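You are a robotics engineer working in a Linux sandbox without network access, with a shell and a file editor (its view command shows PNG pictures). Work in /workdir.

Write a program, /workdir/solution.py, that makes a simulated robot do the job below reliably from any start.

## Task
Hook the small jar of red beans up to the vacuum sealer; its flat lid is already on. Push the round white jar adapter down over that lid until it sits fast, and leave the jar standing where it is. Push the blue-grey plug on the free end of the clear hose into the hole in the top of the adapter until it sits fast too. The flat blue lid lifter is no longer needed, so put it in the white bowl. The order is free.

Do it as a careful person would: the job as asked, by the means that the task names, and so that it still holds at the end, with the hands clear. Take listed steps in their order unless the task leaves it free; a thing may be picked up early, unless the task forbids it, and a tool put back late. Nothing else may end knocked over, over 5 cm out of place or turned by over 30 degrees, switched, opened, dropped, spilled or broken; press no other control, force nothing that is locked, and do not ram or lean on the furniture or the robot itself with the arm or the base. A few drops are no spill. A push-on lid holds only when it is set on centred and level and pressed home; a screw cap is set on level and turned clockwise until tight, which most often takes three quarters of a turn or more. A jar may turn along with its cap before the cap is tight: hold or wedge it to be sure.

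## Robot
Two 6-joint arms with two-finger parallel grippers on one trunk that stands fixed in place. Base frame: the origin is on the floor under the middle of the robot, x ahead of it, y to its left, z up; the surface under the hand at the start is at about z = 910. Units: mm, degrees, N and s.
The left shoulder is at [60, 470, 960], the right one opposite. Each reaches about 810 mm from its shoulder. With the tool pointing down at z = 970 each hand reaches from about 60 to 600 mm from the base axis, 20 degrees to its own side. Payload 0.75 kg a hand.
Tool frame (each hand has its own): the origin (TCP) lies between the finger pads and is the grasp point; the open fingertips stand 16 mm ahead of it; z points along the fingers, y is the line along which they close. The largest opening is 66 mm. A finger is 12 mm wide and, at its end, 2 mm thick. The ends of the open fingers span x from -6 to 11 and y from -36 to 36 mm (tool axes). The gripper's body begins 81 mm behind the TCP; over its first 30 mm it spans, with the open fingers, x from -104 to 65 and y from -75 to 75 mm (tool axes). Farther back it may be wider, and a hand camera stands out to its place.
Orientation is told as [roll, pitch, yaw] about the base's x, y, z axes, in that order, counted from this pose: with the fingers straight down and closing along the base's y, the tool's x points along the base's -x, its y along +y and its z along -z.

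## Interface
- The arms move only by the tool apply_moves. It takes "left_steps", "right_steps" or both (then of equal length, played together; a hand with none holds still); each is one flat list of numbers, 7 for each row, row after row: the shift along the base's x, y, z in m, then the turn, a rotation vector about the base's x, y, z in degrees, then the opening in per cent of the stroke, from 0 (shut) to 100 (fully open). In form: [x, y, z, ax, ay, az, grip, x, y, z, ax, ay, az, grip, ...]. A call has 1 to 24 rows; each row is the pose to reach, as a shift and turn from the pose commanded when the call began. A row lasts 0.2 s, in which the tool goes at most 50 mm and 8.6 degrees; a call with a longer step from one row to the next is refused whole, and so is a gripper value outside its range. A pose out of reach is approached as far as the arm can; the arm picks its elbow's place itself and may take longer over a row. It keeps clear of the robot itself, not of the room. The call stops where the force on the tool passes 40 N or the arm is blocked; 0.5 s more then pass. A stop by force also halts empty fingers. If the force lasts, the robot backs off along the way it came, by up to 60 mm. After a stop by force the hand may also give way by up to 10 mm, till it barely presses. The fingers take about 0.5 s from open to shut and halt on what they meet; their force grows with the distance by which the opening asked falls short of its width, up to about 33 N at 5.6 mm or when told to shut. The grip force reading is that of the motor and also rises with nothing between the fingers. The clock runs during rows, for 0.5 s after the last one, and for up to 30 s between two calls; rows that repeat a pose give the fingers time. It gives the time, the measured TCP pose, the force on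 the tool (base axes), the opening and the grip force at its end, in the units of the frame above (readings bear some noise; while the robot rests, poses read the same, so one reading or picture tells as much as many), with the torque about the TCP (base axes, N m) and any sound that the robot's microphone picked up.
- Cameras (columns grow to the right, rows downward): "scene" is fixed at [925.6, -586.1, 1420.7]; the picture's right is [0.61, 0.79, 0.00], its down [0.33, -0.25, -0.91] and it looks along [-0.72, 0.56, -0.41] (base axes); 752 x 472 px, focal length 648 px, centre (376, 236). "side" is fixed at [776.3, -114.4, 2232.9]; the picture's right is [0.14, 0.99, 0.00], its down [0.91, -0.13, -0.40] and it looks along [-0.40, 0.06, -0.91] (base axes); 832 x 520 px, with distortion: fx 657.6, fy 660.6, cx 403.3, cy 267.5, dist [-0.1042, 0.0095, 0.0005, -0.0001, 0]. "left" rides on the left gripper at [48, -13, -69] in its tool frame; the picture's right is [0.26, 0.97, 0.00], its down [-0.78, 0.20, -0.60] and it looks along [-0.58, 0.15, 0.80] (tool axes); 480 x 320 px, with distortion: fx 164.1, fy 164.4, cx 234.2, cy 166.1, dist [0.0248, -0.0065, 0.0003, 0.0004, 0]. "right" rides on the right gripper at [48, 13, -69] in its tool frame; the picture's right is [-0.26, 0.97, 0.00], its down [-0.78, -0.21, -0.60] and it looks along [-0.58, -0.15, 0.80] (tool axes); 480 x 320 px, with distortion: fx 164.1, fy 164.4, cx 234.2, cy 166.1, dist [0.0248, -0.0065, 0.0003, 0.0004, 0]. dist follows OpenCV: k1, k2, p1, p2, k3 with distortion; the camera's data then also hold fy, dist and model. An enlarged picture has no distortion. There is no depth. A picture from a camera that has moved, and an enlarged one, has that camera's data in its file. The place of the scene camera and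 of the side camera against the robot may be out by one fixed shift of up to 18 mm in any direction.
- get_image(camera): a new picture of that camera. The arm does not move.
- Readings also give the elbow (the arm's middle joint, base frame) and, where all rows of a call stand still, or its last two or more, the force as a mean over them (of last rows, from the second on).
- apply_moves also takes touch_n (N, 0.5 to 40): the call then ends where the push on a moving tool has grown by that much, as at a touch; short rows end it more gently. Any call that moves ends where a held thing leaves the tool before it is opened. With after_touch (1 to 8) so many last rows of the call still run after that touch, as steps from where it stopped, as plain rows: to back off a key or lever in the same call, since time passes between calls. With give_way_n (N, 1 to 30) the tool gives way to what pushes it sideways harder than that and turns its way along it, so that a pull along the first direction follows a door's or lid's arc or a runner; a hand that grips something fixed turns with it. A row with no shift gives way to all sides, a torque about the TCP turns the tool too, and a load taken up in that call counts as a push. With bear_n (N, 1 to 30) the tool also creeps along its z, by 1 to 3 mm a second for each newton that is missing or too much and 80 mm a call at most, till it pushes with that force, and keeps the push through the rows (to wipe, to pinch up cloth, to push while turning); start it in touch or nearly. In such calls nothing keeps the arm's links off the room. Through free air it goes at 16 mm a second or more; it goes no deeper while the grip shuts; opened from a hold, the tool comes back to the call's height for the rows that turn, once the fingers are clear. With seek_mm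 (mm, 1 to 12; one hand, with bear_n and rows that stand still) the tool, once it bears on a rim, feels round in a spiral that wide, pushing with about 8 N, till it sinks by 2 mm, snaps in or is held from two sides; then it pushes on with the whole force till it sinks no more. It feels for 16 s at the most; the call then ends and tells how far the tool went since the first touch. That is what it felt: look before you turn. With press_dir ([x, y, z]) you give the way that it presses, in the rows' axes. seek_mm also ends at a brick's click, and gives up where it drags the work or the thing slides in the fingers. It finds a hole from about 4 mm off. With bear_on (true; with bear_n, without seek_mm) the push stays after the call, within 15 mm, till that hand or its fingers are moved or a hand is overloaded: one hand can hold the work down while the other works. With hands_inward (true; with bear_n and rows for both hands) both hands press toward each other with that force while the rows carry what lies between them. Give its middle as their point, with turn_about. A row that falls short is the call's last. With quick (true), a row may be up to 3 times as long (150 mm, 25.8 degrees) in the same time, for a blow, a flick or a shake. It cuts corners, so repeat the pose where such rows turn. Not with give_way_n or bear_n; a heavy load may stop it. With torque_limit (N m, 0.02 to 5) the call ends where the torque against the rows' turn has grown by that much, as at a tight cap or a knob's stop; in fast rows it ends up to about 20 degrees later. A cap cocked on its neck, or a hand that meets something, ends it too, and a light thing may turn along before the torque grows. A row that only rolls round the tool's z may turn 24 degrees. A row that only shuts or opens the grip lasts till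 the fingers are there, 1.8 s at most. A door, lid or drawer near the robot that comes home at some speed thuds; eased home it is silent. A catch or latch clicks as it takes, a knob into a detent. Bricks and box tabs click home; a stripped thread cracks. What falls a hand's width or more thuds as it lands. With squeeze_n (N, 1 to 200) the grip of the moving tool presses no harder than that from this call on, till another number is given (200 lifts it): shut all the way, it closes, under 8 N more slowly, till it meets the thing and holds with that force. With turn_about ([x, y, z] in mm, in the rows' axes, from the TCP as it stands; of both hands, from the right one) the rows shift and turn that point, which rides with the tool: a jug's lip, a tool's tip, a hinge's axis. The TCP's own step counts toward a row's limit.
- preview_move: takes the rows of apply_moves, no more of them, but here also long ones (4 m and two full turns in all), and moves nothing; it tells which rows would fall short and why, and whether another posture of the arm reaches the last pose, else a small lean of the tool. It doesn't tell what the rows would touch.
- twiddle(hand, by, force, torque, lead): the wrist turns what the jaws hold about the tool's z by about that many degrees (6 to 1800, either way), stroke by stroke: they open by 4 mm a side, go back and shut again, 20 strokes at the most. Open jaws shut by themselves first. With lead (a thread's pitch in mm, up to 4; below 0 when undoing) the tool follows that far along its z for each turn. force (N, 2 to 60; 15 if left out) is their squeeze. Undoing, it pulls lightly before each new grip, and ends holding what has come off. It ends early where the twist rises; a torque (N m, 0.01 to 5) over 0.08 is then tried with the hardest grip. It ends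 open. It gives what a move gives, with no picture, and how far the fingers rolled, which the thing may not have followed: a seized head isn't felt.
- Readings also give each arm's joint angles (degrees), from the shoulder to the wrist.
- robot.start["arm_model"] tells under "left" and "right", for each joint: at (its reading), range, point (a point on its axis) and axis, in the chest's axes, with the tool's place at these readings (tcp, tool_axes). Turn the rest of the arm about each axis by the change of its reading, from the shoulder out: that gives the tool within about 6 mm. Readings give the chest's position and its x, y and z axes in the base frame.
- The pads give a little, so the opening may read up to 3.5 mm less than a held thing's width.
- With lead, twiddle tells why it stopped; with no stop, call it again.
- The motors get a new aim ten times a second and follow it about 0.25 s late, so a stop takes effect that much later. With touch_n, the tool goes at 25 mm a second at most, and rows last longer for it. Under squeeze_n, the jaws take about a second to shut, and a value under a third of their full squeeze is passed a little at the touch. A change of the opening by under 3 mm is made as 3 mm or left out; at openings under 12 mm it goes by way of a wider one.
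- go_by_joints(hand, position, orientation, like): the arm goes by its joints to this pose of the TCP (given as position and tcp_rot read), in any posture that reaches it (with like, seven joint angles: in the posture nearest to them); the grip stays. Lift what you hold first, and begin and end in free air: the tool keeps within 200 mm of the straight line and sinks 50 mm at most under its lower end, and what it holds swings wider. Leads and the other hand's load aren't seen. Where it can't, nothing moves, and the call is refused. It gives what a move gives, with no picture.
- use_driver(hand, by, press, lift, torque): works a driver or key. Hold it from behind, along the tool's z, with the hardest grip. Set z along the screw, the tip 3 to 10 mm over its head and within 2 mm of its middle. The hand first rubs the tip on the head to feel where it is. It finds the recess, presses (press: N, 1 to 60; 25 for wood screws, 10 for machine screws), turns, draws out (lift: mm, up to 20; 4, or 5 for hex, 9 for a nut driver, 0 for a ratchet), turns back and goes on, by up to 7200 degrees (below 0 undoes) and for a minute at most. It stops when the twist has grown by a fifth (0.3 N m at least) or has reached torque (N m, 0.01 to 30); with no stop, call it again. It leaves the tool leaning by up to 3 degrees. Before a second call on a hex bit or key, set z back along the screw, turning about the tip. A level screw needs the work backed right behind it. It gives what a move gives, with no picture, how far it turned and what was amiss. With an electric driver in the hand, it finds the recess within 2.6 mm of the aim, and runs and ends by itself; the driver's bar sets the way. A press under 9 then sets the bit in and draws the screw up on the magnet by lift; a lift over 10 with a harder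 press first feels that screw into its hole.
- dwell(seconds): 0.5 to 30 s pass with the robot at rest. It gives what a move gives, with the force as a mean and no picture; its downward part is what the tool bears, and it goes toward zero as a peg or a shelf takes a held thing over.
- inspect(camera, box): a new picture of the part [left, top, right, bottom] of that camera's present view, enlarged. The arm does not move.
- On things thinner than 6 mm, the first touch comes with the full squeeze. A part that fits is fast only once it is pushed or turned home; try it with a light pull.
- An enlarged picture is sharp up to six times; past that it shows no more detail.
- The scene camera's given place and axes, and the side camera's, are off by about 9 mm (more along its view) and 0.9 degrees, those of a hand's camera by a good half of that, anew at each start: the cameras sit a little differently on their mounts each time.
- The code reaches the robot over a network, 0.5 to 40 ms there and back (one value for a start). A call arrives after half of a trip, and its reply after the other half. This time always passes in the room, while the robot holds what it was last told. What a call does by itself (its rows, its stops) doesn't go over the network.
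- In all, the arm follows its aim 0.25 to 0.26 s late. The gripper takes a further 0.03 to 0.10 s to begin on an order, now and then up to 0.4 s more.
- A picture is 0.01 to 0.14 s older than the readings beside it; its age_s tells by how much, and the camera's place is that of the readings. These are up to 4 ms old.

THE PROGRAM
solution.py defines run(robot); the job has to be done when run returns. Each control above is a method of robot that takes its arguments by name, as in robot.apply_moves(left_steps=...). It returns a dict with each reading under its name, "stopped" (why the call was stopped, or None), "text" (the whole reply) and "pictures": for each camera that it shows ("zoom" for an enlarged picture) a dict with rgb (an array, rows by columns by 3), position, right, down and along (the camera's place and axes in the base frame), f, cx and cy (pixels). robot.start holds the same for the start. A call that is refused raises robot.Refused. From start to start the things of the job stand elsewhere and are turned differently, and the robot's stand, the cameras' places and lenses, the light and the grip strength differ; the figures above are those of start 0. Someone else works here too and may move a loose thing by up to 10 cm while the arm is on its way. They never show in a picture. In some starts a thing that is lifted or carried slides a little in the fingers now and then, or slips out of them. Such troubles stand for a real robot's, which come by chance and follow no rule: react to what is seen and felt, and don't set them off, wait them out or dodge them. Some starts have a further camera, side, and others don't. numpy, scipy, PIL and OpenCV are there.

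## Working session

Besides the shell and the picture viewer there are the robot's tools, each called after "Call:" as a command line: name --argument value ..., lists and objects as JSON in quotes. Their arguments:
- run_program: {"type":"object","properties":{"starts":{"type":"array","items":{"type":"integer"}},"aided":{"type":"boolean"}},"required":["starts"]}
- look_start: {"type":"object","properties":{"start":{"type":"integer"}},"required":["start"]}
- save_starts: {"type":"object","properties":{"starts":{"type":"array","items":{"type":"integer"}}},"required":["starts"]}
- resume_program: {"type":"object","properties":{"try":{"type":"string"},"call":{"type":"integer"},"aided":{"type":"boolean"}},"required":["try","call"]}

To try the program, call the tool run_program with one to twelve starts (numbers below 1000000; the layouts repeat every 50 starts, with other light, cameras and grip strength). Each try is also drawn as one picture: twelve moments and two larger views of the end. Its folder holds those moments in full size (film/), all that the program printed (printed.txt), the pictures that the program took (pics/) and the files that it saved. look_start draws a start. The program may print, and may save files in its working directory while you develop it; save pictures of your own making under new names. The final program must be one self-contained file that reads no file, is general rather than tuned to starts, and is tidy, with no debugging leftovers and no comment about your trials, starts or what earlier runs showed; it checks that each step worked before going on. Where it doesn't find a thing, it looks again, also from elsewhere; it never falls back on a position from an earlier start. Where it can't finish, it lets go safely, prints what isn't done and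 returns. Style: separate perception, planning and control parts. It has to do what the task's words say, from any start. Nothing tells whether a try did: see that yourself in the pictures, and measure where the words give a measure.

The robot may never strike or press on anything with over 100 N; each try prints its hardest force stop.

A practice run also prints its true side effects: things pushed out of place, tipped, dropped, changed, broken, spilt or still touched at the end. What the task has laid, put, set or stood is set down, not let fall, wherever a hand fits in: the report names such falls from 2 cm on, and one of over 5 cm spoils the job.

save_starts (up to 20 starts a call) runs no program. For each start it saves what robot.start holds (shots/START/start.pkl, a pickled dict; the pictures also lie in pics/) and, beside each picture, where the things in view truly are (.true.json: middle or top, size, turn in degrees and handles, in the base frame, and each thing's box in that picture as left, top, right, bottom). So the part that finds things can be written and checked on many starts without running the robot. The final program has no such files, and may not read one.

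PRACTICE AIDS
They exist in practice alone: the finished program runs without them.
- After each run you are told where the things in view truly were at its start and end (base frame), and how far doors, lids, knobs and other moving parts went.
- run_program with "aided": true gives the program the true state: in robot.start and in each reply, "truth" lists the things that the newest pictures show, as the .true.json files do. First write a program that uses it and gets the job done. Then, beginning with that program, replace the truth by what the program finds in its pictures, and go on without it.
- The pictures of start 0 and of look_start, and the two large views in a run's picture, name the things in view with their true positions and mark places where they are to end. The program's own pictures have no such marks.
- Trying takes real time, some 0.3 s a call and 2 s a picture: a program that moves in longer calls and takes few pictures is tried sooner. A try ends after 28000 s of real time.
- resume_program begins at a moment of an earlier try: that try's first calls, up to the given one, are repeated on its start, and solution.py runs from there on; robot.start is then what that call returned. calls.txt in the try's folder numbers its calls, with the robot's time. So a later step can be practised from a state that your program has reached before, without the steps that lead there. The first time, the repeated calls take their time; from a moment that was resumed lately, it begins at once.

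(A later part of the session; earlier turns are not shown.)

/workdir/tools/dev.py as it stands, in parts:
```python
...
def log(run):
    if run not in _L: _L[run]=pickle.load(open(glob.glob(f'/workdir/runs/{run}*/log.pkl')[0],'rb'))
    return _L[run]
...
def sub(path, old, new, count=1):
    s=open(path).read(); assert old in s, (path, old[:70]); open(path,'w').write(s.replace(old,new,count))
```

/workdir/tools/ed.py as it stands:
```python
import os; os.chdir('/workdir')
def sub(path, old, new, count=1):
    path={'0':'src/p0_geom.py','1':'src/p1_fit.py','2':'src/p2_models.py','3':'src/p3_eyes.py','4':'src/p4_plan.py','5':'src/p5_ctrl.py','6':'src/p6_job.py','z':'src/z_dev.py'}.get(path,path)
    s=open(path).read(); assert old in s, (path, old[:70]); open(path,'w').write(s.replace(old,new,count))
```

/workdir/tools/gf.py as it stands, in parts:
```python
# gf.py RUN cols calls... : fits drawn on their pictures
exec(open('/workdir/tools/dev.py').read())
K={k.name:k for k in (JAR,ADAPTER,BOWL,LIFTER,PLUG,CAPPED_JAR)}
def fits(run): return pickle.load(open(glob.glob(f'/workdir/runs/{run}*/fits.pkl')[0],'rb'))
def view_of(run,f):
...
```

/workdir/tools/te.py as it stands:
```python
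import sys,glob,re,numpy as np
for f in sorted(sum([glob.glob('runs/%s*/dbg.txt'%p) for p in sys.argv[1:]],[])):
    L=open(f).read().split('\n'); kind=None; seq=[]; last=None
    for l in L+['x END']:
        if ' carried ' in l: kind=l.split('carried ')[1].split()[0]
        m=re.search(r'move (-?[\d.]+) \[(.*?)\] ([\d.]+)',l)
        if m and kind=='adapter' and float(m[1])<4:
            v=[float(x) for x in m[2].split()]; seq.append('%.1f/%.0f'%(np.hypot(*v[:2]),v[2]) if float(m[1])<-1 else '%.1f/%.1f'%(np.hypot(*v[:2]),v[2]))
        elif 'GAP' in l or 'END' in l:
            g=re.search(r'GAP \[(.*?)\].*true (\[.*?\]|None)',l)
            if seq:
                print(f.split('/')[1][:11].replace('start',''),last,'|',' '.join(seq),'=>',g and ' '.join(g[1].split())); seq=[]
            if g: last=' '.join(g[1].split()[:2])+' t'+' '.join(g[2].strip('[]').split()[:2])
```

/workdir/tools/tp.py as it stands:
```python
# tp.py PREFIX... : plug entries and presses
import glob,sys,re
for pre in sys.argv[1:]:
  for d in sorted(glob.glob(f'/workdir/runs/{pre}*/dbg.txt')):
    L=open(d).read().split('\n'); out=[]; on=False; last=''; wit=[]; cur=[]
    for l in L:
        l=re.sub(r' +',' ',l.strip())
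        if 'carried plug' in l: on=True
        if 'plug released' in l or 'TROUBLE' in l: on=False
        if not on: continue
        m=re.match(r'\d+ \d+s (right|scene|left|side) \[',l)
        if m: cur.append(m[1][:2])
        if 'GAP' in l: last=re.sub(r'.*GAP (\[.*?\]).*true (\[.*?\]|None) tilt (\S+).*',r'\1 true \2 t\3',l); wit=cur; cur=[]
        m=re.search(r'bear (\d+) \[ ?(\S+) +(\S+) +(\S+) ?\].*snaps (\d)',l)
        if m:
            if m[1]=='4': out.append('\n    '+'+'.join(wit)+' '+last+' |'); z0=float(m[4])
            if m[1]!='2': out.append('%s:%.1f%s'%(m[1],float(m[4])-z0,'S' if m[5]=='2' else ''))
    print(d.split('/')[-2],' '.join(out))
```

Call:
run_program --starts '[24,13,32,34,44,48,49,2]' --aided true

```text
start 24: the program ran to its end; ended at 326 s after 203 calls; force stops 0; side effects: none; picture: runs/024_start24/film.png
truly, at the start (base frame, mm): sealed bean jar middle [333.0, 158.0, 971.0], turned -120.0 degrees; jar sealer adapter middle [399.0, -85.0, 936.0], turned -138.0 degrees; lid lifter middle [319.0, 52.0, 919.0], turned 18.0 degrees; used dish top [327.0, -271.0, 918.0], turned -16.0 degrees; sealed bean jar lid middle [333.0, 158.0, 1032.0], turned 170.0 degrees; used dish middle [327.0, -271.0, 944.0], turned -16.0 degrees; grey hose plug middle [442.0, 289.0, 916.0], turned -78.0 degrees; clear hose middle [609.0, 240.0, 956.0]
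truly, at the end (base frame, mm): sealed bean jar middle [333.0, 157.0, 971.0], turned -119.0 degrees; jar sealer adapter middle [333.0, 157.0, 1044.0], turned -138.0 degrees; lid lifter middle [328.0, -270.0, 956.0], turned 18.0 degrees; used dish top [328.0, -270.0, 918.0], turned -15.0 degrees; used dish middle [328.0, -270.0, 944.0], turned -15.0 degrees; grey hose plug middle [333.0, 157.0, 1077.0], turned 73.0 degrees; spare jar lid middle [545.0, -435.0, 912.0], turned -50.0 degrees; sealed bean jar lid middle [333.0, 157.0, 1032.0], turned 172.0 degrees; clear hose middle [537.0, 203.0, 1070.0]; empty pint jar middle [590.0, -650.0, 971.0], turned -80.0 degrees; bent used jar lid middle [525.0, -728.0, 914.0], turned 110.0 degrees; kitchen scale tare button middle [464.0, 775.0, 929.0], slid to -0.0 (shut 0.0, open 2.0); screw band middle [685.0, 422.0, 919.0], turned -90.0 degrees
truly, parts that move: kitchen scale tare button slides from 0 (shut) to 2 (open) mm: -0 at the start, -0 to -0 on the way, -0 at the end; top right unit drawer slides from 0 (shut) to 475 (open) mm: 0 at the start, 0 to 0 on the way, 0 at the end; sealer lock lever turns from 0 (shut) to 75 (open) degrees: 0 at the start, 0 to 0 on the way, -0 at the end; sealer lid turns from 0 (shut) to 100 (open) degrees: -0 at the start, -0 to -0 on the way, -0 at the end; right middle cupboard door turns from 0 (shut) to 108 (open) degrees: 0 at the start, 0 to 0 on the way, 0 at the end; second right unit drawer slides from 0 (shut) to 475 (open) mm: 0 at the start, 0 to 0 on the way, 0 at the end; stop button slides from 0 (shut) to 2 (open) mm: -0 at the start, -0 to -0 on the way, -0 at the end; seal button slides from 0 (shut) to 2 (open) mm: -0 at the start, -0 to -0 on the way, -0 at the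 end
203  326s END cpu 63

start 13: the program ran to its end; ended at 417 s after 289 calls; force stops 0; side effects: none; picture: runs/024_start13/film.png
truly, at the start (base frame, mm): sealed bean jar middle [547.0, 276.0, 971.0], turned -105.0 degrees; jar sealer adapter middle [501.0, 148.0, 936.0], turned -84.0 degrees; lid lifter middle [303.0, 120.0, 919.0], turned -78.0 degrees; used dish top [511.0, -150.0, 918.0], turned -111.0 degrees; empty pint jar middle [640.0, -550.0, 971.0], turned -80.0 degrees; bent used jar lid middle [575.0, -628.0, 914.0], turned 110.0 degrees; spare jar lid middle [595.0, -335.0, 912.0], turned -50.0 degrees; top right unit drawer middle [507.0, -405.0, 781.0], slid to 0.0 (shut 0.0, open 475.0); used dish middle [511.0, -150.0, 944.0], turned -111.0 degrees; kitchen scale tare button middle [514.0, 875.0, 929.0], slid to -0.0 (shut 0.0, open 2.0)
truly, at the end (base frame, mm): sealed bean jar middle [544.0, 275.0, 971.0], turned -108.0 degrees; jar sealer adapter middle [544.0, 275.0, 1044.0], turned -81.0 degrees; lid lifter middle [511.0, -149.0, 956.0], turned -109.0 degrees; used dish top [512.0, -149.0, 918.0], turned -112.0 degrees; grey hose plug middle [543.0, 276.0, 1077.0], turned 100.0 degrees; empty pint jar middle [640.0, -550.0, 971.0], turned -80.0 degrees; bent used jar lid middle [575.0, -628.0, 914.0], turned 110.0 degrees; spare jar lid middle [595.0, -335.0, 912.0], turned -50.0 degrees; clear hose middle [681.0, 312.0, 1046.0]; top right unit drawer middle [507.0, -405.0, 781.0], slid to 0.0 (shut 0.0, open 475.0); used dish middle [512.0, -149.0, 944.0], turned -112.0 degrees
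truly, parts that move: top right unit drawer slides from 0 (shut) to 475 (open) mm: 0 at the start, 0 to 0 on the way, 0 at the end; kitchen scale tare button slides from 0 (shut) to 2 (open) mm: -0 at the start, -0 to -0 on the way, -0 at the end; sealer lock lever turns from 0 (shut) to 75 (open) degrees: 0 at the start, 0 to 0 on the way, -0 at the end; sealer lid turns from 0 (shut) to 100 (open) degrees: -0 at the start, -0 to -0 on the way, -0 at the end; vacuum button slides from 0 (shut) to 2 (open) mm: -0 at the start, -0 to -0 on the way, -0 at the end; right middle cupboard door turns from 0 (shut) to 108 (open) degrees: 0 at the start, 0 to 0 on the way, 0 at the end; stop button slides from 0 (shut) to 2 (open) mm: -0 at the start, -0 to -0 on the way, -0 at the end; seal button slides from 0 (shut) to 2 (open) mm: -0 at the start, -0 to -0 on the way, -0 at the end
289  417s END cpu 79

start 32: the program ran to its end; ended at 375 s after 210 calls; force stops 0; side effects: none; picture: runs/024_start32/film.png
truly, at the start (base frame, mm): sealed bean jar middle [307.0, 182.0, 971.0], turned 40.0 degrees; jar sealer adapter middle [492.0, -58.0, 936.0], turned 170.0 degrees; lid lifter middle [291.0, 10.0, 919.0], turned 89.0 degrees; used dish top [375.0, -237.0, 918.0], turned -157.0 degrees; sealed bean jar lid middle [307.0, 182.0, 1032.0], turned -30.0 degrees; used dish middle [375.0, -237.0, 944.0], turned -157.0 degrees; grey hose plug middle [442.0, 289.0, 916.0], turned -78.0 degrees; spare jar lid middle [545.0, -435.0, 912.0], turned -50.0 degrees; empty pint jar middle [590.0, -650.0, 971.0], turned -80.0 degrees; top right unit drawer middle [457.0, -505.0, 781.0], slid to 0.0 (shut 0.0, open 475.0); clear hose middle [609.0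, 240.0, 956.0]; bent used jar lid middle [525.0, -728.0, 914.0], turned 110.0 degrees
truly, at the end (base frame, mm): sealed bean jar middle [308.0, 181.0, 971.0], turned 40.0 degrees; jar sealer adapter middle [308.0, 181.0, 1044.0], turned 175.0 degrees; lid lifter middle [375.0, -236.0, 956.0], turned 90.0 degrees; used dish top [376.0, -235.0, 918.0], turned -157.0 degrees; grey hose plug middle [308.0, 182.0, 1077.0], turned 72.0 degrees; sealed bean jar lid middle [308.0, 181.0, 1032.0], turned -29.0 degrees; used dish middle [376.0, -235.0, 944.0], turned -157.0 degrees; clear hose middle [523.0, 213.0, 1068.0]; spare jar lid middle [545.0, -435.0, 912.0], turned -50.0 degrees; empty pint jar middle [590.0, -650.0, 971.0], turned -80.0 degrees; kitchen scale tare button middle [464.0, 775.0, 929.0], slid to -0.0 (shut 0.0, open 2.0); top right unit drawer middle [457.0, -505.0, 781.0], slid to 0.0 (shut 0.0, open 475.0); bent used jar lid middle [525.0, -728.0, 914.0], turned 110.0 degrees; screw band middle [685.0, 422.0, 919.0], turned -90.0 degrees
truly, parts that move: top right unit drawer slides from 0 (shut) to 475 (open) mm: 0 at the start, 0 to 0 on the way, 0 at the end; kitchen scale tare button slides from 0 (shut) to 2 (open) mm: -0 at the start, -0 to -0 on the way, -0 at the end; sealer lock lever turns from 0 (shut) to 75 (open) degrees: 0 at the start, 0 to 0 on the way, -0 at the end; sealer lid turns from 0 (shut) to 100 (open) degrees: -0 at the start, -0 to -0 on the way, -0 at the end; stop button slides from 0 (shut) to 2 (open) mm: -0 at the start, -0 to -0 on the way, -0 at the end; seal button slides from 0 (shut) to 2 (open) mm: -0 at the start, -0 to -0 on the way, -0 at the end; vacuum button slides from 0 (shut) to 2 (open) mm: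 -0 at the start, -0 to -0 on the way, -0 at the end; right middle cupboard door turns from 0 (shut) to 108 (open) degrees: 0 at the start, 0 to 0 on the way, 0 at the end
210  375s END cpu 99

start 34: the program ran to its end; ended at 372 s after 237 calls; force stops 0; side effects: none; picture: runs/024_start34/film.png
truly, at the start (base frame, mm): sealed bean jar middle [364.0, 258.0, 971.0], turned -105.0 degrees; jar sealer adapter middle [475.0, 28.0, 936.0], turned -13.0 degrees; lid lifter middle [339.0, 18.0, 919.0], turned 52.0 degrees; used dish top [339.0, -186.0, 918.0], turned 143.0 degrees; sealed bean jar lid middle [364.0, 258.0, 1032.0], turned -175.0 degrees; grey hose plug middle [442.0, 339.0, 916.0], turned -78.0 degrees; spare jar lid middle [545.0, -385.0, 912.0], turned -50.0 degrees; used dish middle [339.0, -186.0, 944.0], turned 143.0 degrees; clear hose middle [609.0, 290.0, 956.0]; empty pint jar middle [590.0, -600.0, 971.0], turned -80.0 degrees; bent used jar lid middle [525.0, -678.0, 914.0], turned 110.0 degrees; top right unit drawer middle [457.0, -455.0, 781.0], slid to 0.0 (shut 0.0, open 475.0)
truly, at the end (base frame, mm): sealed bean jar middle [364.0, 257.0, 971.0], turned -105.0 degrees; jar sealer adapter middle [364.0, 257.0, 1044.0], turned -11.0 degrees; lid lifter middle [339.0, -186.0, 956.0], turned 52.0 degrees; used dish top [340.0, -186.0, 918.0], turned 143.0 degrees; grey hose plug middle [364.0, 257.0, 1077.0], turned 77.0 degrees; sealed bean jar lid middle [364.0, 257.0, 1032.0], turned -174.0 degrees; clear hose middle [556.0, 277.0, 1068.0]; spare jar lid middle [545.0, -385.0, 912.0], turned -50.0 degrees; empty pint jar middle [590.0, -600.0, 971.0], turned -80.0 degrees; used dish middle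 [340.0, -186.0, 944.0], turned 143.0 degrees; bent used jar lid middle [525.0, -678.0, 914.0], turned 110.0 degrees; screw band middle [685.0, 472.0, 919.0], turned -90.0 degrees; flat jar lid middle [685.0, 472.0, 912.0], turned 70.0 degrees
truly, parts that move: top right unit drawer slides from 0 (shut) to 475 (open) mm: 0 at the start, 0 to 0 on the way, 0 at the end; sealer lid turns from 0 (shut) to 100 (open) degrees: -0 at the start, -0 to -0 on the way, -0 at the end; sealer lock lever turns from 0 (shut) to 75 (open) degrees: 0 at the start, 0 to 0 on the way, -0 at the end; vacuum button slides from 0 (shut) to 2 (open) mm: -0 at the start, -0 to -0 on the way, -0 at the end; stop button slides from 0 (shut) to 2 (open) mm: -0 at the start, -0 to -0 on the way, -0 at the end; seal button slides from 0 (shut) to 2 (open) mm: -0 at the start, -0 to -0 on the way, -0 at the end
237  372s END cpu 77

start 44: the program ran to its end; ended at 365 s after 227 calls; force stops 0; side effects: none; picture: runs/024_start44/film.png
truly, at the start (base frame, mm): sealed bean jar middle [421.0, 181.0, 971.0], turned -14.0 degrees; jar sealer adapter middle [497.0, -53.0, 936.0], turned 73.0 degrees; lid lifter middle [343.0, 38.0, 919.0], turned -89.0 degrees; used dish top [306.0, -211.0, 918.0], turned 132.0 degrees; sealed bean jar lid middle [421.0, 181.0, 1032.0], turned -83.0 degrees; grey hose plug middle [442.0, 289.0, 916.0], turned -78.0 degrees; used dish middle [306.0, -211.0, 944.0], turned 132.0 degrees; spare jar lid middle [545.0, -435.0, 912.0], turned -50.0 degrees; clear hose middle [609.0, 240.0, 956.0]; empty pint jar middle [590.0, -650.0, 971.0], turned -80.0 degrees; top right unit drawer middle [457.0, -505.0, 781.0], slid to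 0.0 (shut 0.0, open 475.0)
truly, at the end (base frame, mm): sealed bean jar middle [421.0, 180.0, 971.0], turned -14.0 degrees; jar sealer adapter middle [421.0, 180.0, 1044.0], turned 71.0 degrees; lid lifter middle [306.0, -213.0, 956.0], turned -89.0 degrees; used dish top [306.0, -213.0, 918.0], turned 131.0 degrees; grey hose plug middle [421.0, 181.0, 1077.0], turned 73.0 degrees; used dish middle [306.0, -213.0, 944.0], turned 131.0 degrees; spare jar lid middle [545.0, -435.0, 912.0], turned -50.0 degrees; sealed bean jar lid middle [421.0, 180.0, 1032.0], turned -82.0 degrees; empty pint jar middle [590.0, -650.0, 971.0], turned -80.0 degrees; clear hose middle [588.0, 209.0, 1061.0]; kitchen scale tare button middle [464.0, 775.0, 929.0], slid to -0.0 (shut 0.0, open 2.0)
truly, parts that move: top right unit drawer slides from 0 (shut) to 475 (open) mm: 0 at the start, 0 to 0 on the way, 0 at the end; kitchen scale tare button slides from 0 (shut) to 2 (open) mm: -0 at the start, -0 to -0 on the way, -0 at the end; sealer lock lever turns from 0 (shut) to 75 (open) degrees: 0 at the start, 0 to 0 on the way, -0 at the end; sealer lid turns from 0 (shut) to 100 (open) degrees: -0 at the start, -0 to -0 on the way, -0 at the end; stop button slides from 0 (shut) to 2 (open) mm: -0 at the start, -0 to -0 on the way, -0 at the end; seal button slides from 0 (shut) to 2 (open) mm: -0 at the start, -0 to -0 on the way, -0 at the end; vacuum button slides from 0 (shut) to 2 (open) mm: -0 at the start, -0 to -0 on the way, -0 at the end; dehydrator timer dial turns from 0 (shut) to 270 (open) degrees: 0 at the start, 0 to 0 on the way, 0 at the end
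227  365s END cpu 72

start 48: the program ran to its end; ended at 455 s after 289 calls; force stops 0; side effects: none; picture: runs/024_start48/film.png
truly, at the start (base frame, mm): sealed bean jar middle [398.0, 62.0, 971.0], turned -118.0 degrees; jar sealer adapter middle [504.0, -68.0, 936.0], turned 127.0 degrees; lid lifter middle [339.0, -83.0, 919.0], turned -167.0 degrees; used dish top [441.0, -293.0, 918.0], turned 97.0 degrees; sealed bean jar lid middle [398.0, 62.0, 1032.0], turned 172.0 degrees; used dish middle [441.0, -293.0, 944.0], turned 97.0 degrees; grey hose plug middle [492.0, 189.0, 916.0], turned -78.0 degrees; clear hose middle [659.0, 140.0, 956.0]
truly, at the end (base frame, mm): sealed bean jar middle [398.0, 62.0, 971.0], turned -118.0 degrees; jar sealer adapter middle [398.0, 62.0, 1044.0], turned 120.0 degrees; lid lifter middle [442.0, -292.0, 956.0], turned -167.0 degrees; used dish top [442.0, -293.0, 918.0], turned 97.0 degrees; used dish middle [442.0, -293.0, 944.0], turned 97.0 degrees; kitchen scale tare button middle [514.0, 675.0, 929.0], slid to -0.0 (shut 0.0, open 2.0); spare jar lid middle [595.0, -535.0, 912.0], turned -50.0 degrees; grey hose plug middle [398.0, 63.0, 1077.0], turned 69.0 degrees; sealed bean jar lid middle [398.0, 62.0, 1032.0], turned 174.0 degrees
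truly, parts that move: kitchen scale tare button slides from 0 (shut) to 2 (open) mm: -0 at the start, -0 to -0 on the way, -0 at the end; dehydrator timer dial turns from 0 (shut) to 270 (open) degrees: 0 at the start, 0 to 0 on the way, 0 at the end; sealer lock lever turns from 0 (shut) to 75 (open) degrees: 0 at the start, 0 to 0 on the way, 0 at the end; sealer lid turns from 0 (shut) to 100 (open) degrees: -0 at the start, -0 to -0 on the way, -0 at the end; vacuum button slides from 0 (shut) to 2 (open) mm: -0 at the start, -0 to -0 on the way, -0 at the end; right middle cupboard door turns from 0 (shut) to 108 (open) degrees: 0 at the start, 0 to 0 on the way, 0 at the end; top right unit drawer slides from 0 (shut) to 475 (open) mm: 0 at the start, 0 to 0 on the way, 0 at the end
Trouble: the right arm was stopped in row 7 (right hand): the held thing left the tool; the commanded pose is now the measured one
289  455s END cpu 106

start 49: the program ran to its end; ended at 425 s after 255 calls; force stops 0; side effects: none; picture: runs/024_start49/film.png
truly, at the start (base frame, mm): sealed bean jar middle [463.0, 67.0, 971.0], turned 13.0 degrees; jar sealer adapter middle [499.0, -60.0, 936.0], turned 141.0 degrees; lid lifter middle [287.0, 14.0, 919.0], turned -127.0 degrees; used dish top [441.0, -279.0, 918.0], turned 128.0 degrees; sealed bean jar lid middle [463.0, 67.0, 1032.0], turned -57.0 degrees; used dish middle [441.0, -279.0, 944.0], turned 128.0 degrees; grey hose plug middle [442.0, 239.0, 916.0], turned -78.0 degrees; clear hose middle [609.0, 190.0, 956.0]
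truly, at the end (base frame, mm): sealed bean jar middle [464.0, 66.0, 971.0], turned 13.0 degrees; jar sealer adapter middle [464.0, 66.0, 1044.0], turned 142.0 degrees; lid lifter middle [441.0, -277.0, 956.0], turned -124.0 degrees; used dish top [441.0, -279.0, 918.0], turned 128.0 degrees; used dish middle [441.0, -279.0, 944.0], turned 128.0 degrees; spare jar lid middle [545.0, -485.0, 912.0], turned -50.0 degrees; kitchen scale tare button middle [464.0, 725.0, 929.0], slid to -0.0 (shut 0.0, open 2.0); empty pint jar middle [590.0, -700.0, 971.0], turned -80.0 degrees; dehydrator timer dial middle [661.0, 675.0, 1020.0], turned to 0.0 degrees (shut 0.0, open 270.0); grey hose plug middle [464.0, 67.0, 1077.0], turned 85.0 degrees
truly, parts that move: kitchen scale tare button slides from 0 (shut) to 2 (open) mm: -0 at the start, -0 to -0 on the way, -0 at the end; dehydrator timer dial turns from 0 (shut) to 270 (open) degrees: 0 at the start, 0 to 0 on the way, 0 at the end; top right unit drawer slides from 0 (shut) to 475 (open) mm: 0 at the start, 0 to 0 on the way, 0 at the end; sealer lock lever turns from 0 (shut) to 75 (open) degrees: 0 at the start, 0 to 0 on the way, -0 at the end; sealer lid turns from 0 (shut) to 100 (open) degrees: -0 at the start, -0 to -0 on the way, -0 at the end; seal button slides from 0 (shut) to 2 (open) mm: -0 at the start, -0 to -0 on the way, -0 at the end; stop button slides from 0 (shut) to 2 (open) mm: -0 at the start, -0 to -0 on the way, -0 at the end; vacuum button slides from 0 (shut) to 2 (open) mm: -0 at the start, -0 to -0 on the way, -0 at the end
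255  425s END cpu 98

start 2: the program ran to its end; ended at 447 s after 269 calls; force stops 1, the hardest at 42 N; side effects: none; picture: runs/024_start2/film.png
truly, at the start (base frame, mm): sealed bean jar middle [320.0, 208.0, 971.0], turned -43.0 degrees; jar sealer adapter middle [463.0, 1.0, 936.0], turned -1.0 degrees; lid lifter middle [367.0, -4.0, 919.0], turned -111.0 degrees; used dish top [307.0, -168.0, 918.0], turned -78.0 degrees; sealed bean jar lid middle [320.0, 208.0, 1032.0], turned -113.0 degrees; grey hose plug middle [442.0, 339.0, 916.0], turned -78.0 degrees; spare jar lid middle [545.0, -385.0, 912.0], turned -50.0 degrees; used dish middle [307.0, -168.0, 944.0], turned -78.0 degrees; empty pint jar middle [590.0, -600.0, 971.0], turned -80.0 degrees; clear hose middle [609.0, 290.0, 956.0]; bent used jar lid middle [525.0, -678.0, 914.0], turned 110.0 degrees; top right unit drawer middle [457.0, -455.0, 781.0], slid to 0.0 (shut 0.0, open 475.0)
truly, at the end (base frame, mm): sealed bean jar middle [321.0, 207.0, 971.0], turned -43.0 degrees; jar sealer adapter middle [321.0, 207.0, 1044.0], turned 1.0 degrees; lid lifter middle [307.0, -167.0, 956.0], turned -111.0 degrees; used dish top [307.0, -168.0, 918.0], turned -78.0 degrees; grey hose plug middle [321.0, 208.0, 1077.0], turned 77.0 degrees; sealed bean jar lid middle [321.0, 207.0, 1032.0], turned -112.0 degrees; clear hose middle [530.0, 253.0, 1070.0]; spare jar lid middle [545.0, -385.0, 912.0], turned -50.0 degrees; empty pint jar middle [590.0, -600.0, 971.0], turned -80.0 degrees; used dish middle [307.0, -168.0, 944.0], turned -78.0 degrees; bent used jar lid middle [525.0, -678.0, 914.0], turned 110.0 degrees; top right unit drawer middle [457.0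, -455.0, 781.0], slid to 0.0 (shut 0.0, open 475.0); screw band middle [685.0, 472.0, 919.0], turned -90.0 degrees; flat jar lid middle [685.0, 472.0, 912.0], turned 70.0 degrees
truly, parts that move: top right unit drawer slides from 0 (shut) to 475 (open) mm: 0 at the start, 0 to 0 on the way, 0 at the end; sealer lid turns from 0 (shut) to 100 (open) degrees: -0 at the start, -0 to -0 on the way, -0 at the end; sealer lock lever turns from 0 (shut) to 75 (open) degrees: 0 at the start, 0 to 0 on the way, -0 at the end; vacuum button slides from 0 (shut) to 2 (open) mm: -0 at the start, -0 to -0 on the way, -0 at the end; seal button slides from 0 (shut) to 2 (open) mm: -0 at the start, -0 to -0 on the way, -0 at the end; stop button slides from 0 (shut) to 2 (open) mm: -0 at the start, -0 to -0 on the way, -0 at the end; dial turns from 0 (shut) to 355 (open) degrees: 0 at the start, 0 to 0 on the way, 0 at the end; right middle cupboard door turns from 0 (shut) to 108 (open) degrees: 0 at the start, 0 to 0 on the way, 0 at the end
Trouble: the fingers missed the adapter
269  447s END cpu 121
```

```bash
cd /workdir; grep -n "TROUBLE" -B14 -A8 runs/024_start2/dbg.txt | sed -E 's/ +/ /g' | cut -c1-170; grep -n "force on the tool" -B6 -A3 runs/024_start2/dbg.txt | sed -E 's/ +/ /g' | cut -c1-170; python tools/tp.py 024; python tools/te.py 024
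```

```text
10- 26 43s slant left [-2.9 -1.5 0. ]
11- 26 43s check left adapter [469.5 -7.2 930.6] err [ 6.5 -8.2 -5.4] tilt 0.0 sup 0.74 seen 1.00
12- 28 50s mount left [4.2 3.4 1.3] [-0.2 0.7 0.6] 0.8052908450297972
13- 30 50s slant left [-5.6 -1.5 0. ]
14- 30 50s check left jar [ 322.9 200.5 1022.8] err [ 2.9 -7.5 -10.2] tilt 2.8 sup 0.66 seen 1.00
15- 33 56s check left lid lifter [366.1 -11.7 911. ] err [-0.9 -7.7 -8. ] head -114 pitch 5 roll -104 sup 0.84 seen 1.00
16- 38 69s FIND plug
17- 44 86s check left plug [442.7 334.4 908.5] err [ 0.7 -4.6 -7.5] head -81 pitch -3 roll 3 sup 0.99 seen 1.00
18- 44 86s take adapter left final True cost 0.0 [-47. 48. 49. -8. 52. 16.]
19- 47 96s standoff 110 adapter [464.9 -6.9 926.9] err [ 1.9 -7.9 -9.1] tilt 2.7 sup 0.69 seen 1.00
20- 50 99s standoff 45 adapter [466.4 -5.6 926.2] err [ 3.4 -6.6 -9.8] tilt 2.4 sup 0.76 seen 1.00
21- 52 101s standoff 16 adapter [467.2 -4.9 925.5] err [ 4.2 -5.9 -10.5] tilt 2.6 sup 0.77 seen 1.00
22- 54 103s miss [ 2.2 -1.3 0.5]
23- 55 105s width 37.4
24: 57 108s TROUBLE the fingers missed the adapter
25- 62 116s glimpse bowl [ 287.9 -148.9 944. ] err [-19.1 19.1 0. ] tilt 1.7 
26- 70 116s glimpse jar [ 298.7 225.9 1033. ] err [-21.3 17.9 0. ] tilt 1.9 
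27- 72 116s glimpse lid lifter [354.7 9.8 920.6] err [-12.3 13.8 1.6] head -115 pitch 2 roll -2 
28- 74 116s glimpse plug [430.1 354. 916.4] err [-11.9 15. 0.4] head -83 pitch -1 roll -4 
29- 77 137s slant right [ 1.1 -0.8 0. ]
30- 77 137s check right bowl [ 306. -169.2 940.7] err [-1. -1.2 -3.3] tilt 0.0 sup 0.76 seen 1.00
31- 86 162s slant right [ 1.2 -0.8 0. ]
32- 86 162s check right adapter [458.6 6.2 933.8] err [-2.4 -1.8 -2.2] tilt 0.5 sup 0.78 seen 1.00
88-157 271s bear 8 [ 329.2 208. 1081.7] [-0.3, 2.2, 15.7] snaps 1 None ad[ 321 207 1044] t0
89-158 274s bear 12 [ 329.5 207.7 1082. ] [5.2, -3.2, 30.3] snaps 1 None ja[321 207 971] t0
90-159 276s bear 16 [ 329.1 208.1 1081.9] [-2.1, 3.1, 16.9] snaps 1 None 
91-160 279s bear 20 [ 329.8 207.6 1082. ] [4.0, -4.2, 34.7] snaps 1 None ad[ 321 207 1045] t0
92-161 282s bear 23 [ 329.6 207.8 1081.9] [2.2, -1.0, 35.4] snaps 1 None ad[ 321 207 1044] t0
93-162 284s bear 26 [ 329.7 207.8 1081.9] [4.8, -5.8, 39.6] snaps 1 None 
94:163 285s >> stopped in row 3 (left hand): the force on the tool passed its limit at 42 N (the readings are from after the stop); the commanded pose is now the measured
95:163 285s bear 30 [ 328.7 205.9 1082.9] [-2.4, 1.2, -1.2] snaps 1 stopped in row 3 (left hand): the force on the tool passed its limit at 42 N (the readings are from af
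96-165 287s adapter pressed ja[321 207 971] t0 ad[ 321 207 1044] t0
97-166 291s take lid lifter right final True cost 1.3 [ 56. 48. 49. 2. 72. -10.]
98-170 298s standoff 110 lid lifter [366.2 -6.7 914.9] err [-0.8 -2.7 -4.1] head -109 pitch 1 roll 0 sup 0.89 seen 1.00
024_start13 
    ri+le [ 0. -0.6 -0.6] true [ 0.1 -0.2 0.8] t1 | 4:0.0 8:-0.9 12:-2.1 16:-3.1 20:-7.4S
024_start2 
    ri+sc+le [ 0. 0. -0.5] true [-0.1 -0.3 -1.2] t1 | 4:0.0 8:-0.7 12:-1.0 16:-2.5 20:-3.1 23:-6.9S
024_start24 
    ri+sc+le [ 0.1 0.1 -0.5] true [-0.1 -0.7 -0.2] t1 | 4:0.0 8:-0.1 12:-0.8 16:-2.1 20:-6.8S
024_start32 
    ri+sc [-0.3 -0.5 -0.9] true [ 0.2 -0.1 0.8] t1 | 4:0.0 8:-0.8 12:-1.8 16:-3.2 20:-7.4S
024_start34 
    ri+sc+le [-0.1 -0.2 -0.3] true [ 0.3 -0. -0.2] t1 | 4:0.0 8:-0.5 12:-1.4 16:-2.2 20:-6.4S
024_start44 
    ri+sc+le [-0. -0. -0.5] true [ 0.1 0. -0.2] t1 | 4:0.0 8:-1.0 12:-2.4 16:-3.3 20:-8.0S
024_start48 
    ri+sc [-0.1 -0. 0.1] true [-0. 1.2 0.8] t1 | 4:0.0 8:-0.8 12:-2.1 16:-3.5 20:-7.4S
024_start49 
    ri+sc [ 0.1 -0. -0. ] true [-0.2 -0.3 0.8] t1 | 4:0.0 8:-0.9 12:-1.4 16:-2.8 20:-3.8 23:-7.5S
024_13 0. -0.3 t-0.2 -1. | 1.0/0.1 0.3/1.6 1.0/-0.7 0.9/-1 1.5/-1 1.3/-2 => -3.4 4.9 61.
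024_13 -0.6 0.1 t-1. -2.9 | 0.4/1.6 0.3/0.3 1.4/-0 2.0/-1 4.4/-4 3.4/-3 => -5.4 1.2 57.1
024_13 -0.2 0.8 t0.2 -0.9 | 1.9/0.3 1.7/1.5 0.9/3.5 1.4/-0.3 1.6/-2 1.7/-4 2.0/-10 1.6/-13 2.0/-14 => 0.7 -0.6 -14.
024_2 0.5 -0.1 t1.4 -0.9 | 0.3/1.1 1.2/-1.3 0.8/-1 0.4/-8 1.1/-12 1.1/-14 1.7/-16 => -1.6 0.1 -14.3
024_24 0.3 0.5 t-0.1 0.8 | 0.5/2.2 1.1/-0.9 0.1/-2 0.8/-4 0.2/-9 0.7/-15 1.6/-15 => 0.3 -0.1 -15.1
024_32 0.2 0.2 t0.1 0.2 | 0.1/3.7 1.1/-0.6 1.0/-3 0.6/-6 0.6/-10 0.7/-13 0.8/-16 => -0.4 -0.5 -15.2
024_34 0.2 -0. t-0.9 0.3 | 1.0/0.9 0.9/1.7 0.8/3.0 0.6/-0.2 0.4/-2 0.7/-5 0.4/-10 0.5/-14 1.1/-15 => 0.2 -0.3 -14.3
024_44 -0.3 0.6 t-0.1 0. | 0.7/1.7 0.8/-0.5 0.1/-2 0.9/-6 1.3/-10 0.3/-14 0.7/-15 => 0.2 -0.6 -14.5
024_48 -0.2 -0.7 t-0.8 -0.8 | 1.0/1.5 1.5/1.3 1.0/1.6 0.8/0.5 0.5/-1 0.9/-2 2.2/-3 => -1.5 0.9 50.8
024_48 0.2 0.1 t-1. 0. | 2.0/1.0 2.2/3.8 1.0/1.6 1.6/-2.1 1.5/-2 0.7/-4 0.7/-9 0.8/-15 1.3/-15 => 0.3 -0.6 -15.1
024_49 0.2 0.2 t0.1 -0.2 | 1.7/1.1 1.3/2.7 0.7/1.8 0.7/-0.7 0.4/-2 0.6/-6 0.6/-10 0.9/-14 1.3/-15 => 0.3 0.3 -14.6
```

```bash
cd /workdir && sed -n '1,10p;70,88p' runs/024_start2/dbg.txt | sed -E 's/ +/ /g' | cut -c1-170; rm -f view/m.png; python tools/gf.py 024_start2 4 1-56 | tail -3;  grep -h "width" runs/02*/dbg.txt | awk '$4>30{print $4}' | sort -n | tr '\n' ' '
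```

```text
 4 5s glimpse bowl [ 287.9 -148.9 944. ] err [-19.1 19.1 0. ] tilt 1.7 
 9 5s glimpse adapter [443.7 18.5 936. ] err [-19.3 17.5 0. ] tilt 2.2 
 12 5s glimpse jar [ 298.4 226. 1033. ] err [-21.6 18. 0. ] tilt 1.9 
 14 5s glimpse lid lifter [344.8 17.7 919.5] err [-22.2 21.7 0.5] head -112 pitch -0 roll -3 
 16 5s glimpse plug [306.6 81.6 916.5] err [-135.4 -257.4 0.5] head 72 pitch 2 roll -5 
 18 30s mount right [ 6.8 -1.3 -2.7] [ 0. 0.5 -0.2] 0.9441911109553814
 20 30s slant right [ 1.2 -0.8 0. ]
 20 30s check right bowl [ 305.9 -168.9 940.6] err [-1.1 -0.9 -3.4] tilt 0.0 sup 0.77 seen 1.00
 24 43s mount left [0. 0. 0.] [0. 0. 0.] 0.6226465721781392
 26 43s slant left [-2.9 -1.5 0. ]
133 245s scene [ 6.1 -2.4 2.9] ax [-1.4 -0.2] sd [1.5 0.6 1.4] over [ 6.1 -2.4 -2.6] jar 0.81/0.40 adapter 0.84/1.00
134 245s right [ 0.2 -6.3 8.6] ax [-0.1 -0.3] sd [0.3 1.3 1.3] over [-0.3 -6.8 1.3] jar 0.70/0.40 adapter 0.67/0.86
134 245s GAP [ 0.5 -0.1 6.2] ax [-0.9 -0.3] true [ 1.4 -0.9 5.7] tilt 1 F [-8.3, 9.4, -10.3] op 39.2
135 247s move 2 [-0.1 0.3 1.1] 0.9
136 248s move 0 [-0.5 1.1 -1.3] 0.9
137 249s move -2 [-0.7 0.3 -1.3] 0.8
138 250s move -5 [-0.3 0.3 -7.8] 0.8
139 251s move -9 [ -0.4 1. -12.5] 0.8
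140 252s move -13 [ 0. 1.1 -13.7] 0.8
141 252s move -17 [ 1.5 -0.8 -15.8] 1.1
142 252s scene [ 4.9 -2.4 -17. ] ax [-0.1 0. ] sd [1.5 0.6 1.4] over [ 5.9 -2.3 -2.6] jar 0.00/0.00 adapter 0.81/1.00
143 252s right [ -2.1 -7.3 -11.4] ax [1.4 0.6] sd [0.3 1.3 1.3] over [-0.2 -6.4 1.3] jar 0.00/0.00 adapter 0.75/0.83
143 252s GAP [ -1.6 0.1 -14.3] ax [0.4 0.2] true [ -0.2 -0.1 -15.3] tilt 0 F [8.3, -5.0, 16.3] op 38.2
146 257s adapter released ja[320 208 971] t0 ad[ 320 208 1042] t0 pl[442 339 916] t90 li[367 -4 919] t0 bo[ 307 -168 944] t0
149 260s press look adapter [ 327.4 210.5 1032.7] err [ 7.4 2.5 -9.3] tilt 0.3 sup 0.75 seen 1.00
151 262s press look adapter [ 327.5 210.4 1032.5] err [ 7.5 2.4 -9.5] tilt 0.7 sup 0.67 seen 0.83
155 266s >> heard: snap
156 269s bear 4 [ 328.8 208.4 1081.7] [-3.4, 3.9, 9.0] snaps 1 None ad[ 320 208 1044] t0
157 271s bear 8 [ 329.2 208. 1081.7] [-0.3, 2.2, 15.7] snaps 1 None ad[ 321 207 1044] t0
37.4 39.1 39.2 39.5 39.7 39.7 39.7 39.7 39.7 39.8 39.9 39.9 39.9 40.0 40.0 40.0 40.0 40.0 40.1 40.1 40.3 40.3 40.3 40.3 40.6 40.6 40.7 40.7 40.8 40.9 40.9 41.0 41.1 41.2 41.3 41.3 41.3 41.4 41.4 41.4 41.5 41.6 42.2 42.2 
```

View /workdir/view/m.png

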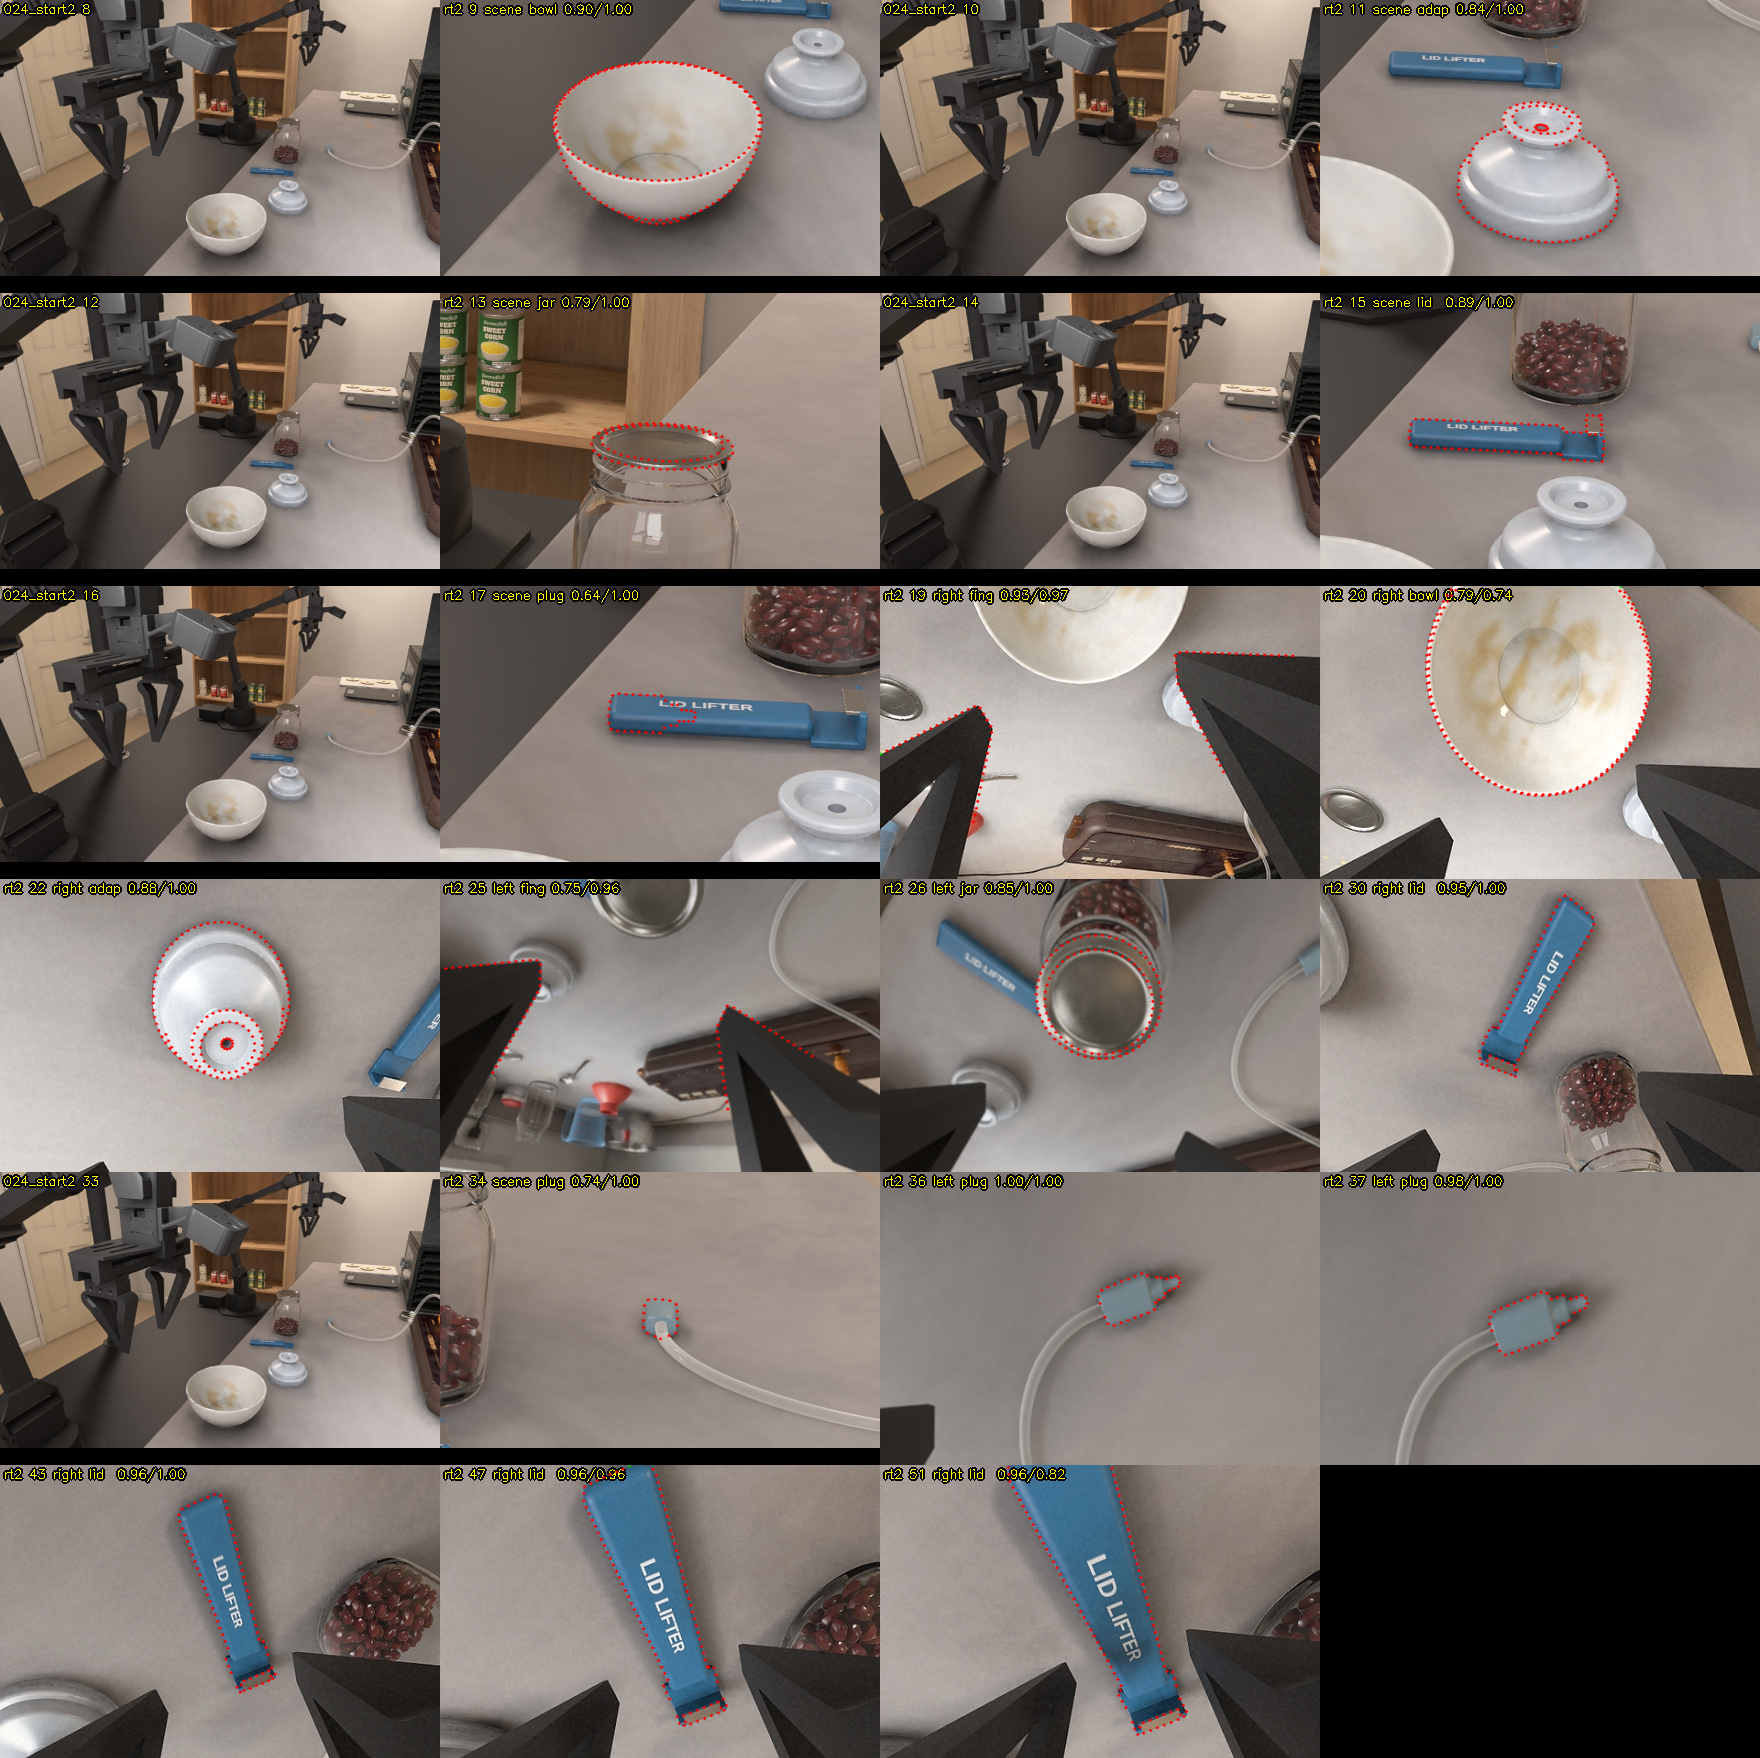

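```bash
cd /workdir && python - <<'EOF'
exec(open('/workdir/tools/ed.py').read())
sub('tools/dev.py',"glob.glob(f'/workdir/runs/{run}*/log.pkl')[0]","sorted(glob.glob(f'/workdir/runs/{run}*/log.pkl'),key=len)[0]")
sub('tools/gf.py',"glob.glob(f'/workdir/runs/{run}*/fits.pkl')[0]","sorted(glob.glob(f'/workdir/runs/{run}*/fits.pkl'),key=len)[0]")
EOF
rm -f view/m.png; python tools/gf.py 024_start2 3 24 28 52 149 151 26| tail -3; grep -h mount runs/02[1-4]*/dbg.txt | awk '{print $NF}' | sort -n | cut -c1-4 | tr '\n' ' '
```

```text
0.57 0.60 0.61 0.62 0.62 0.63 0.64 0.64 0.65 0.66 0.66 0.67 0.67 0.68 0.68 0.69 0.69 0.70 0.70 0.72 0.74 0.74 0.75 0.76 0.76 0.77 0.77 0.77 0.77 0.78 0.79 0.79 0.80 0.80 0.80 0.81 0.81 0.82 0.82 0.82 0.82 0.82 0.83 0.84 0.84 0.85 0.86 0.86 0.86 0.87 0.87 0.87 0.88 0.88 0.88 0.89 0.89 0.90 0.91 0.91 0.91 0.92 0.92 0.93 0.94 0.94 0.94 0.95 0.96 
```

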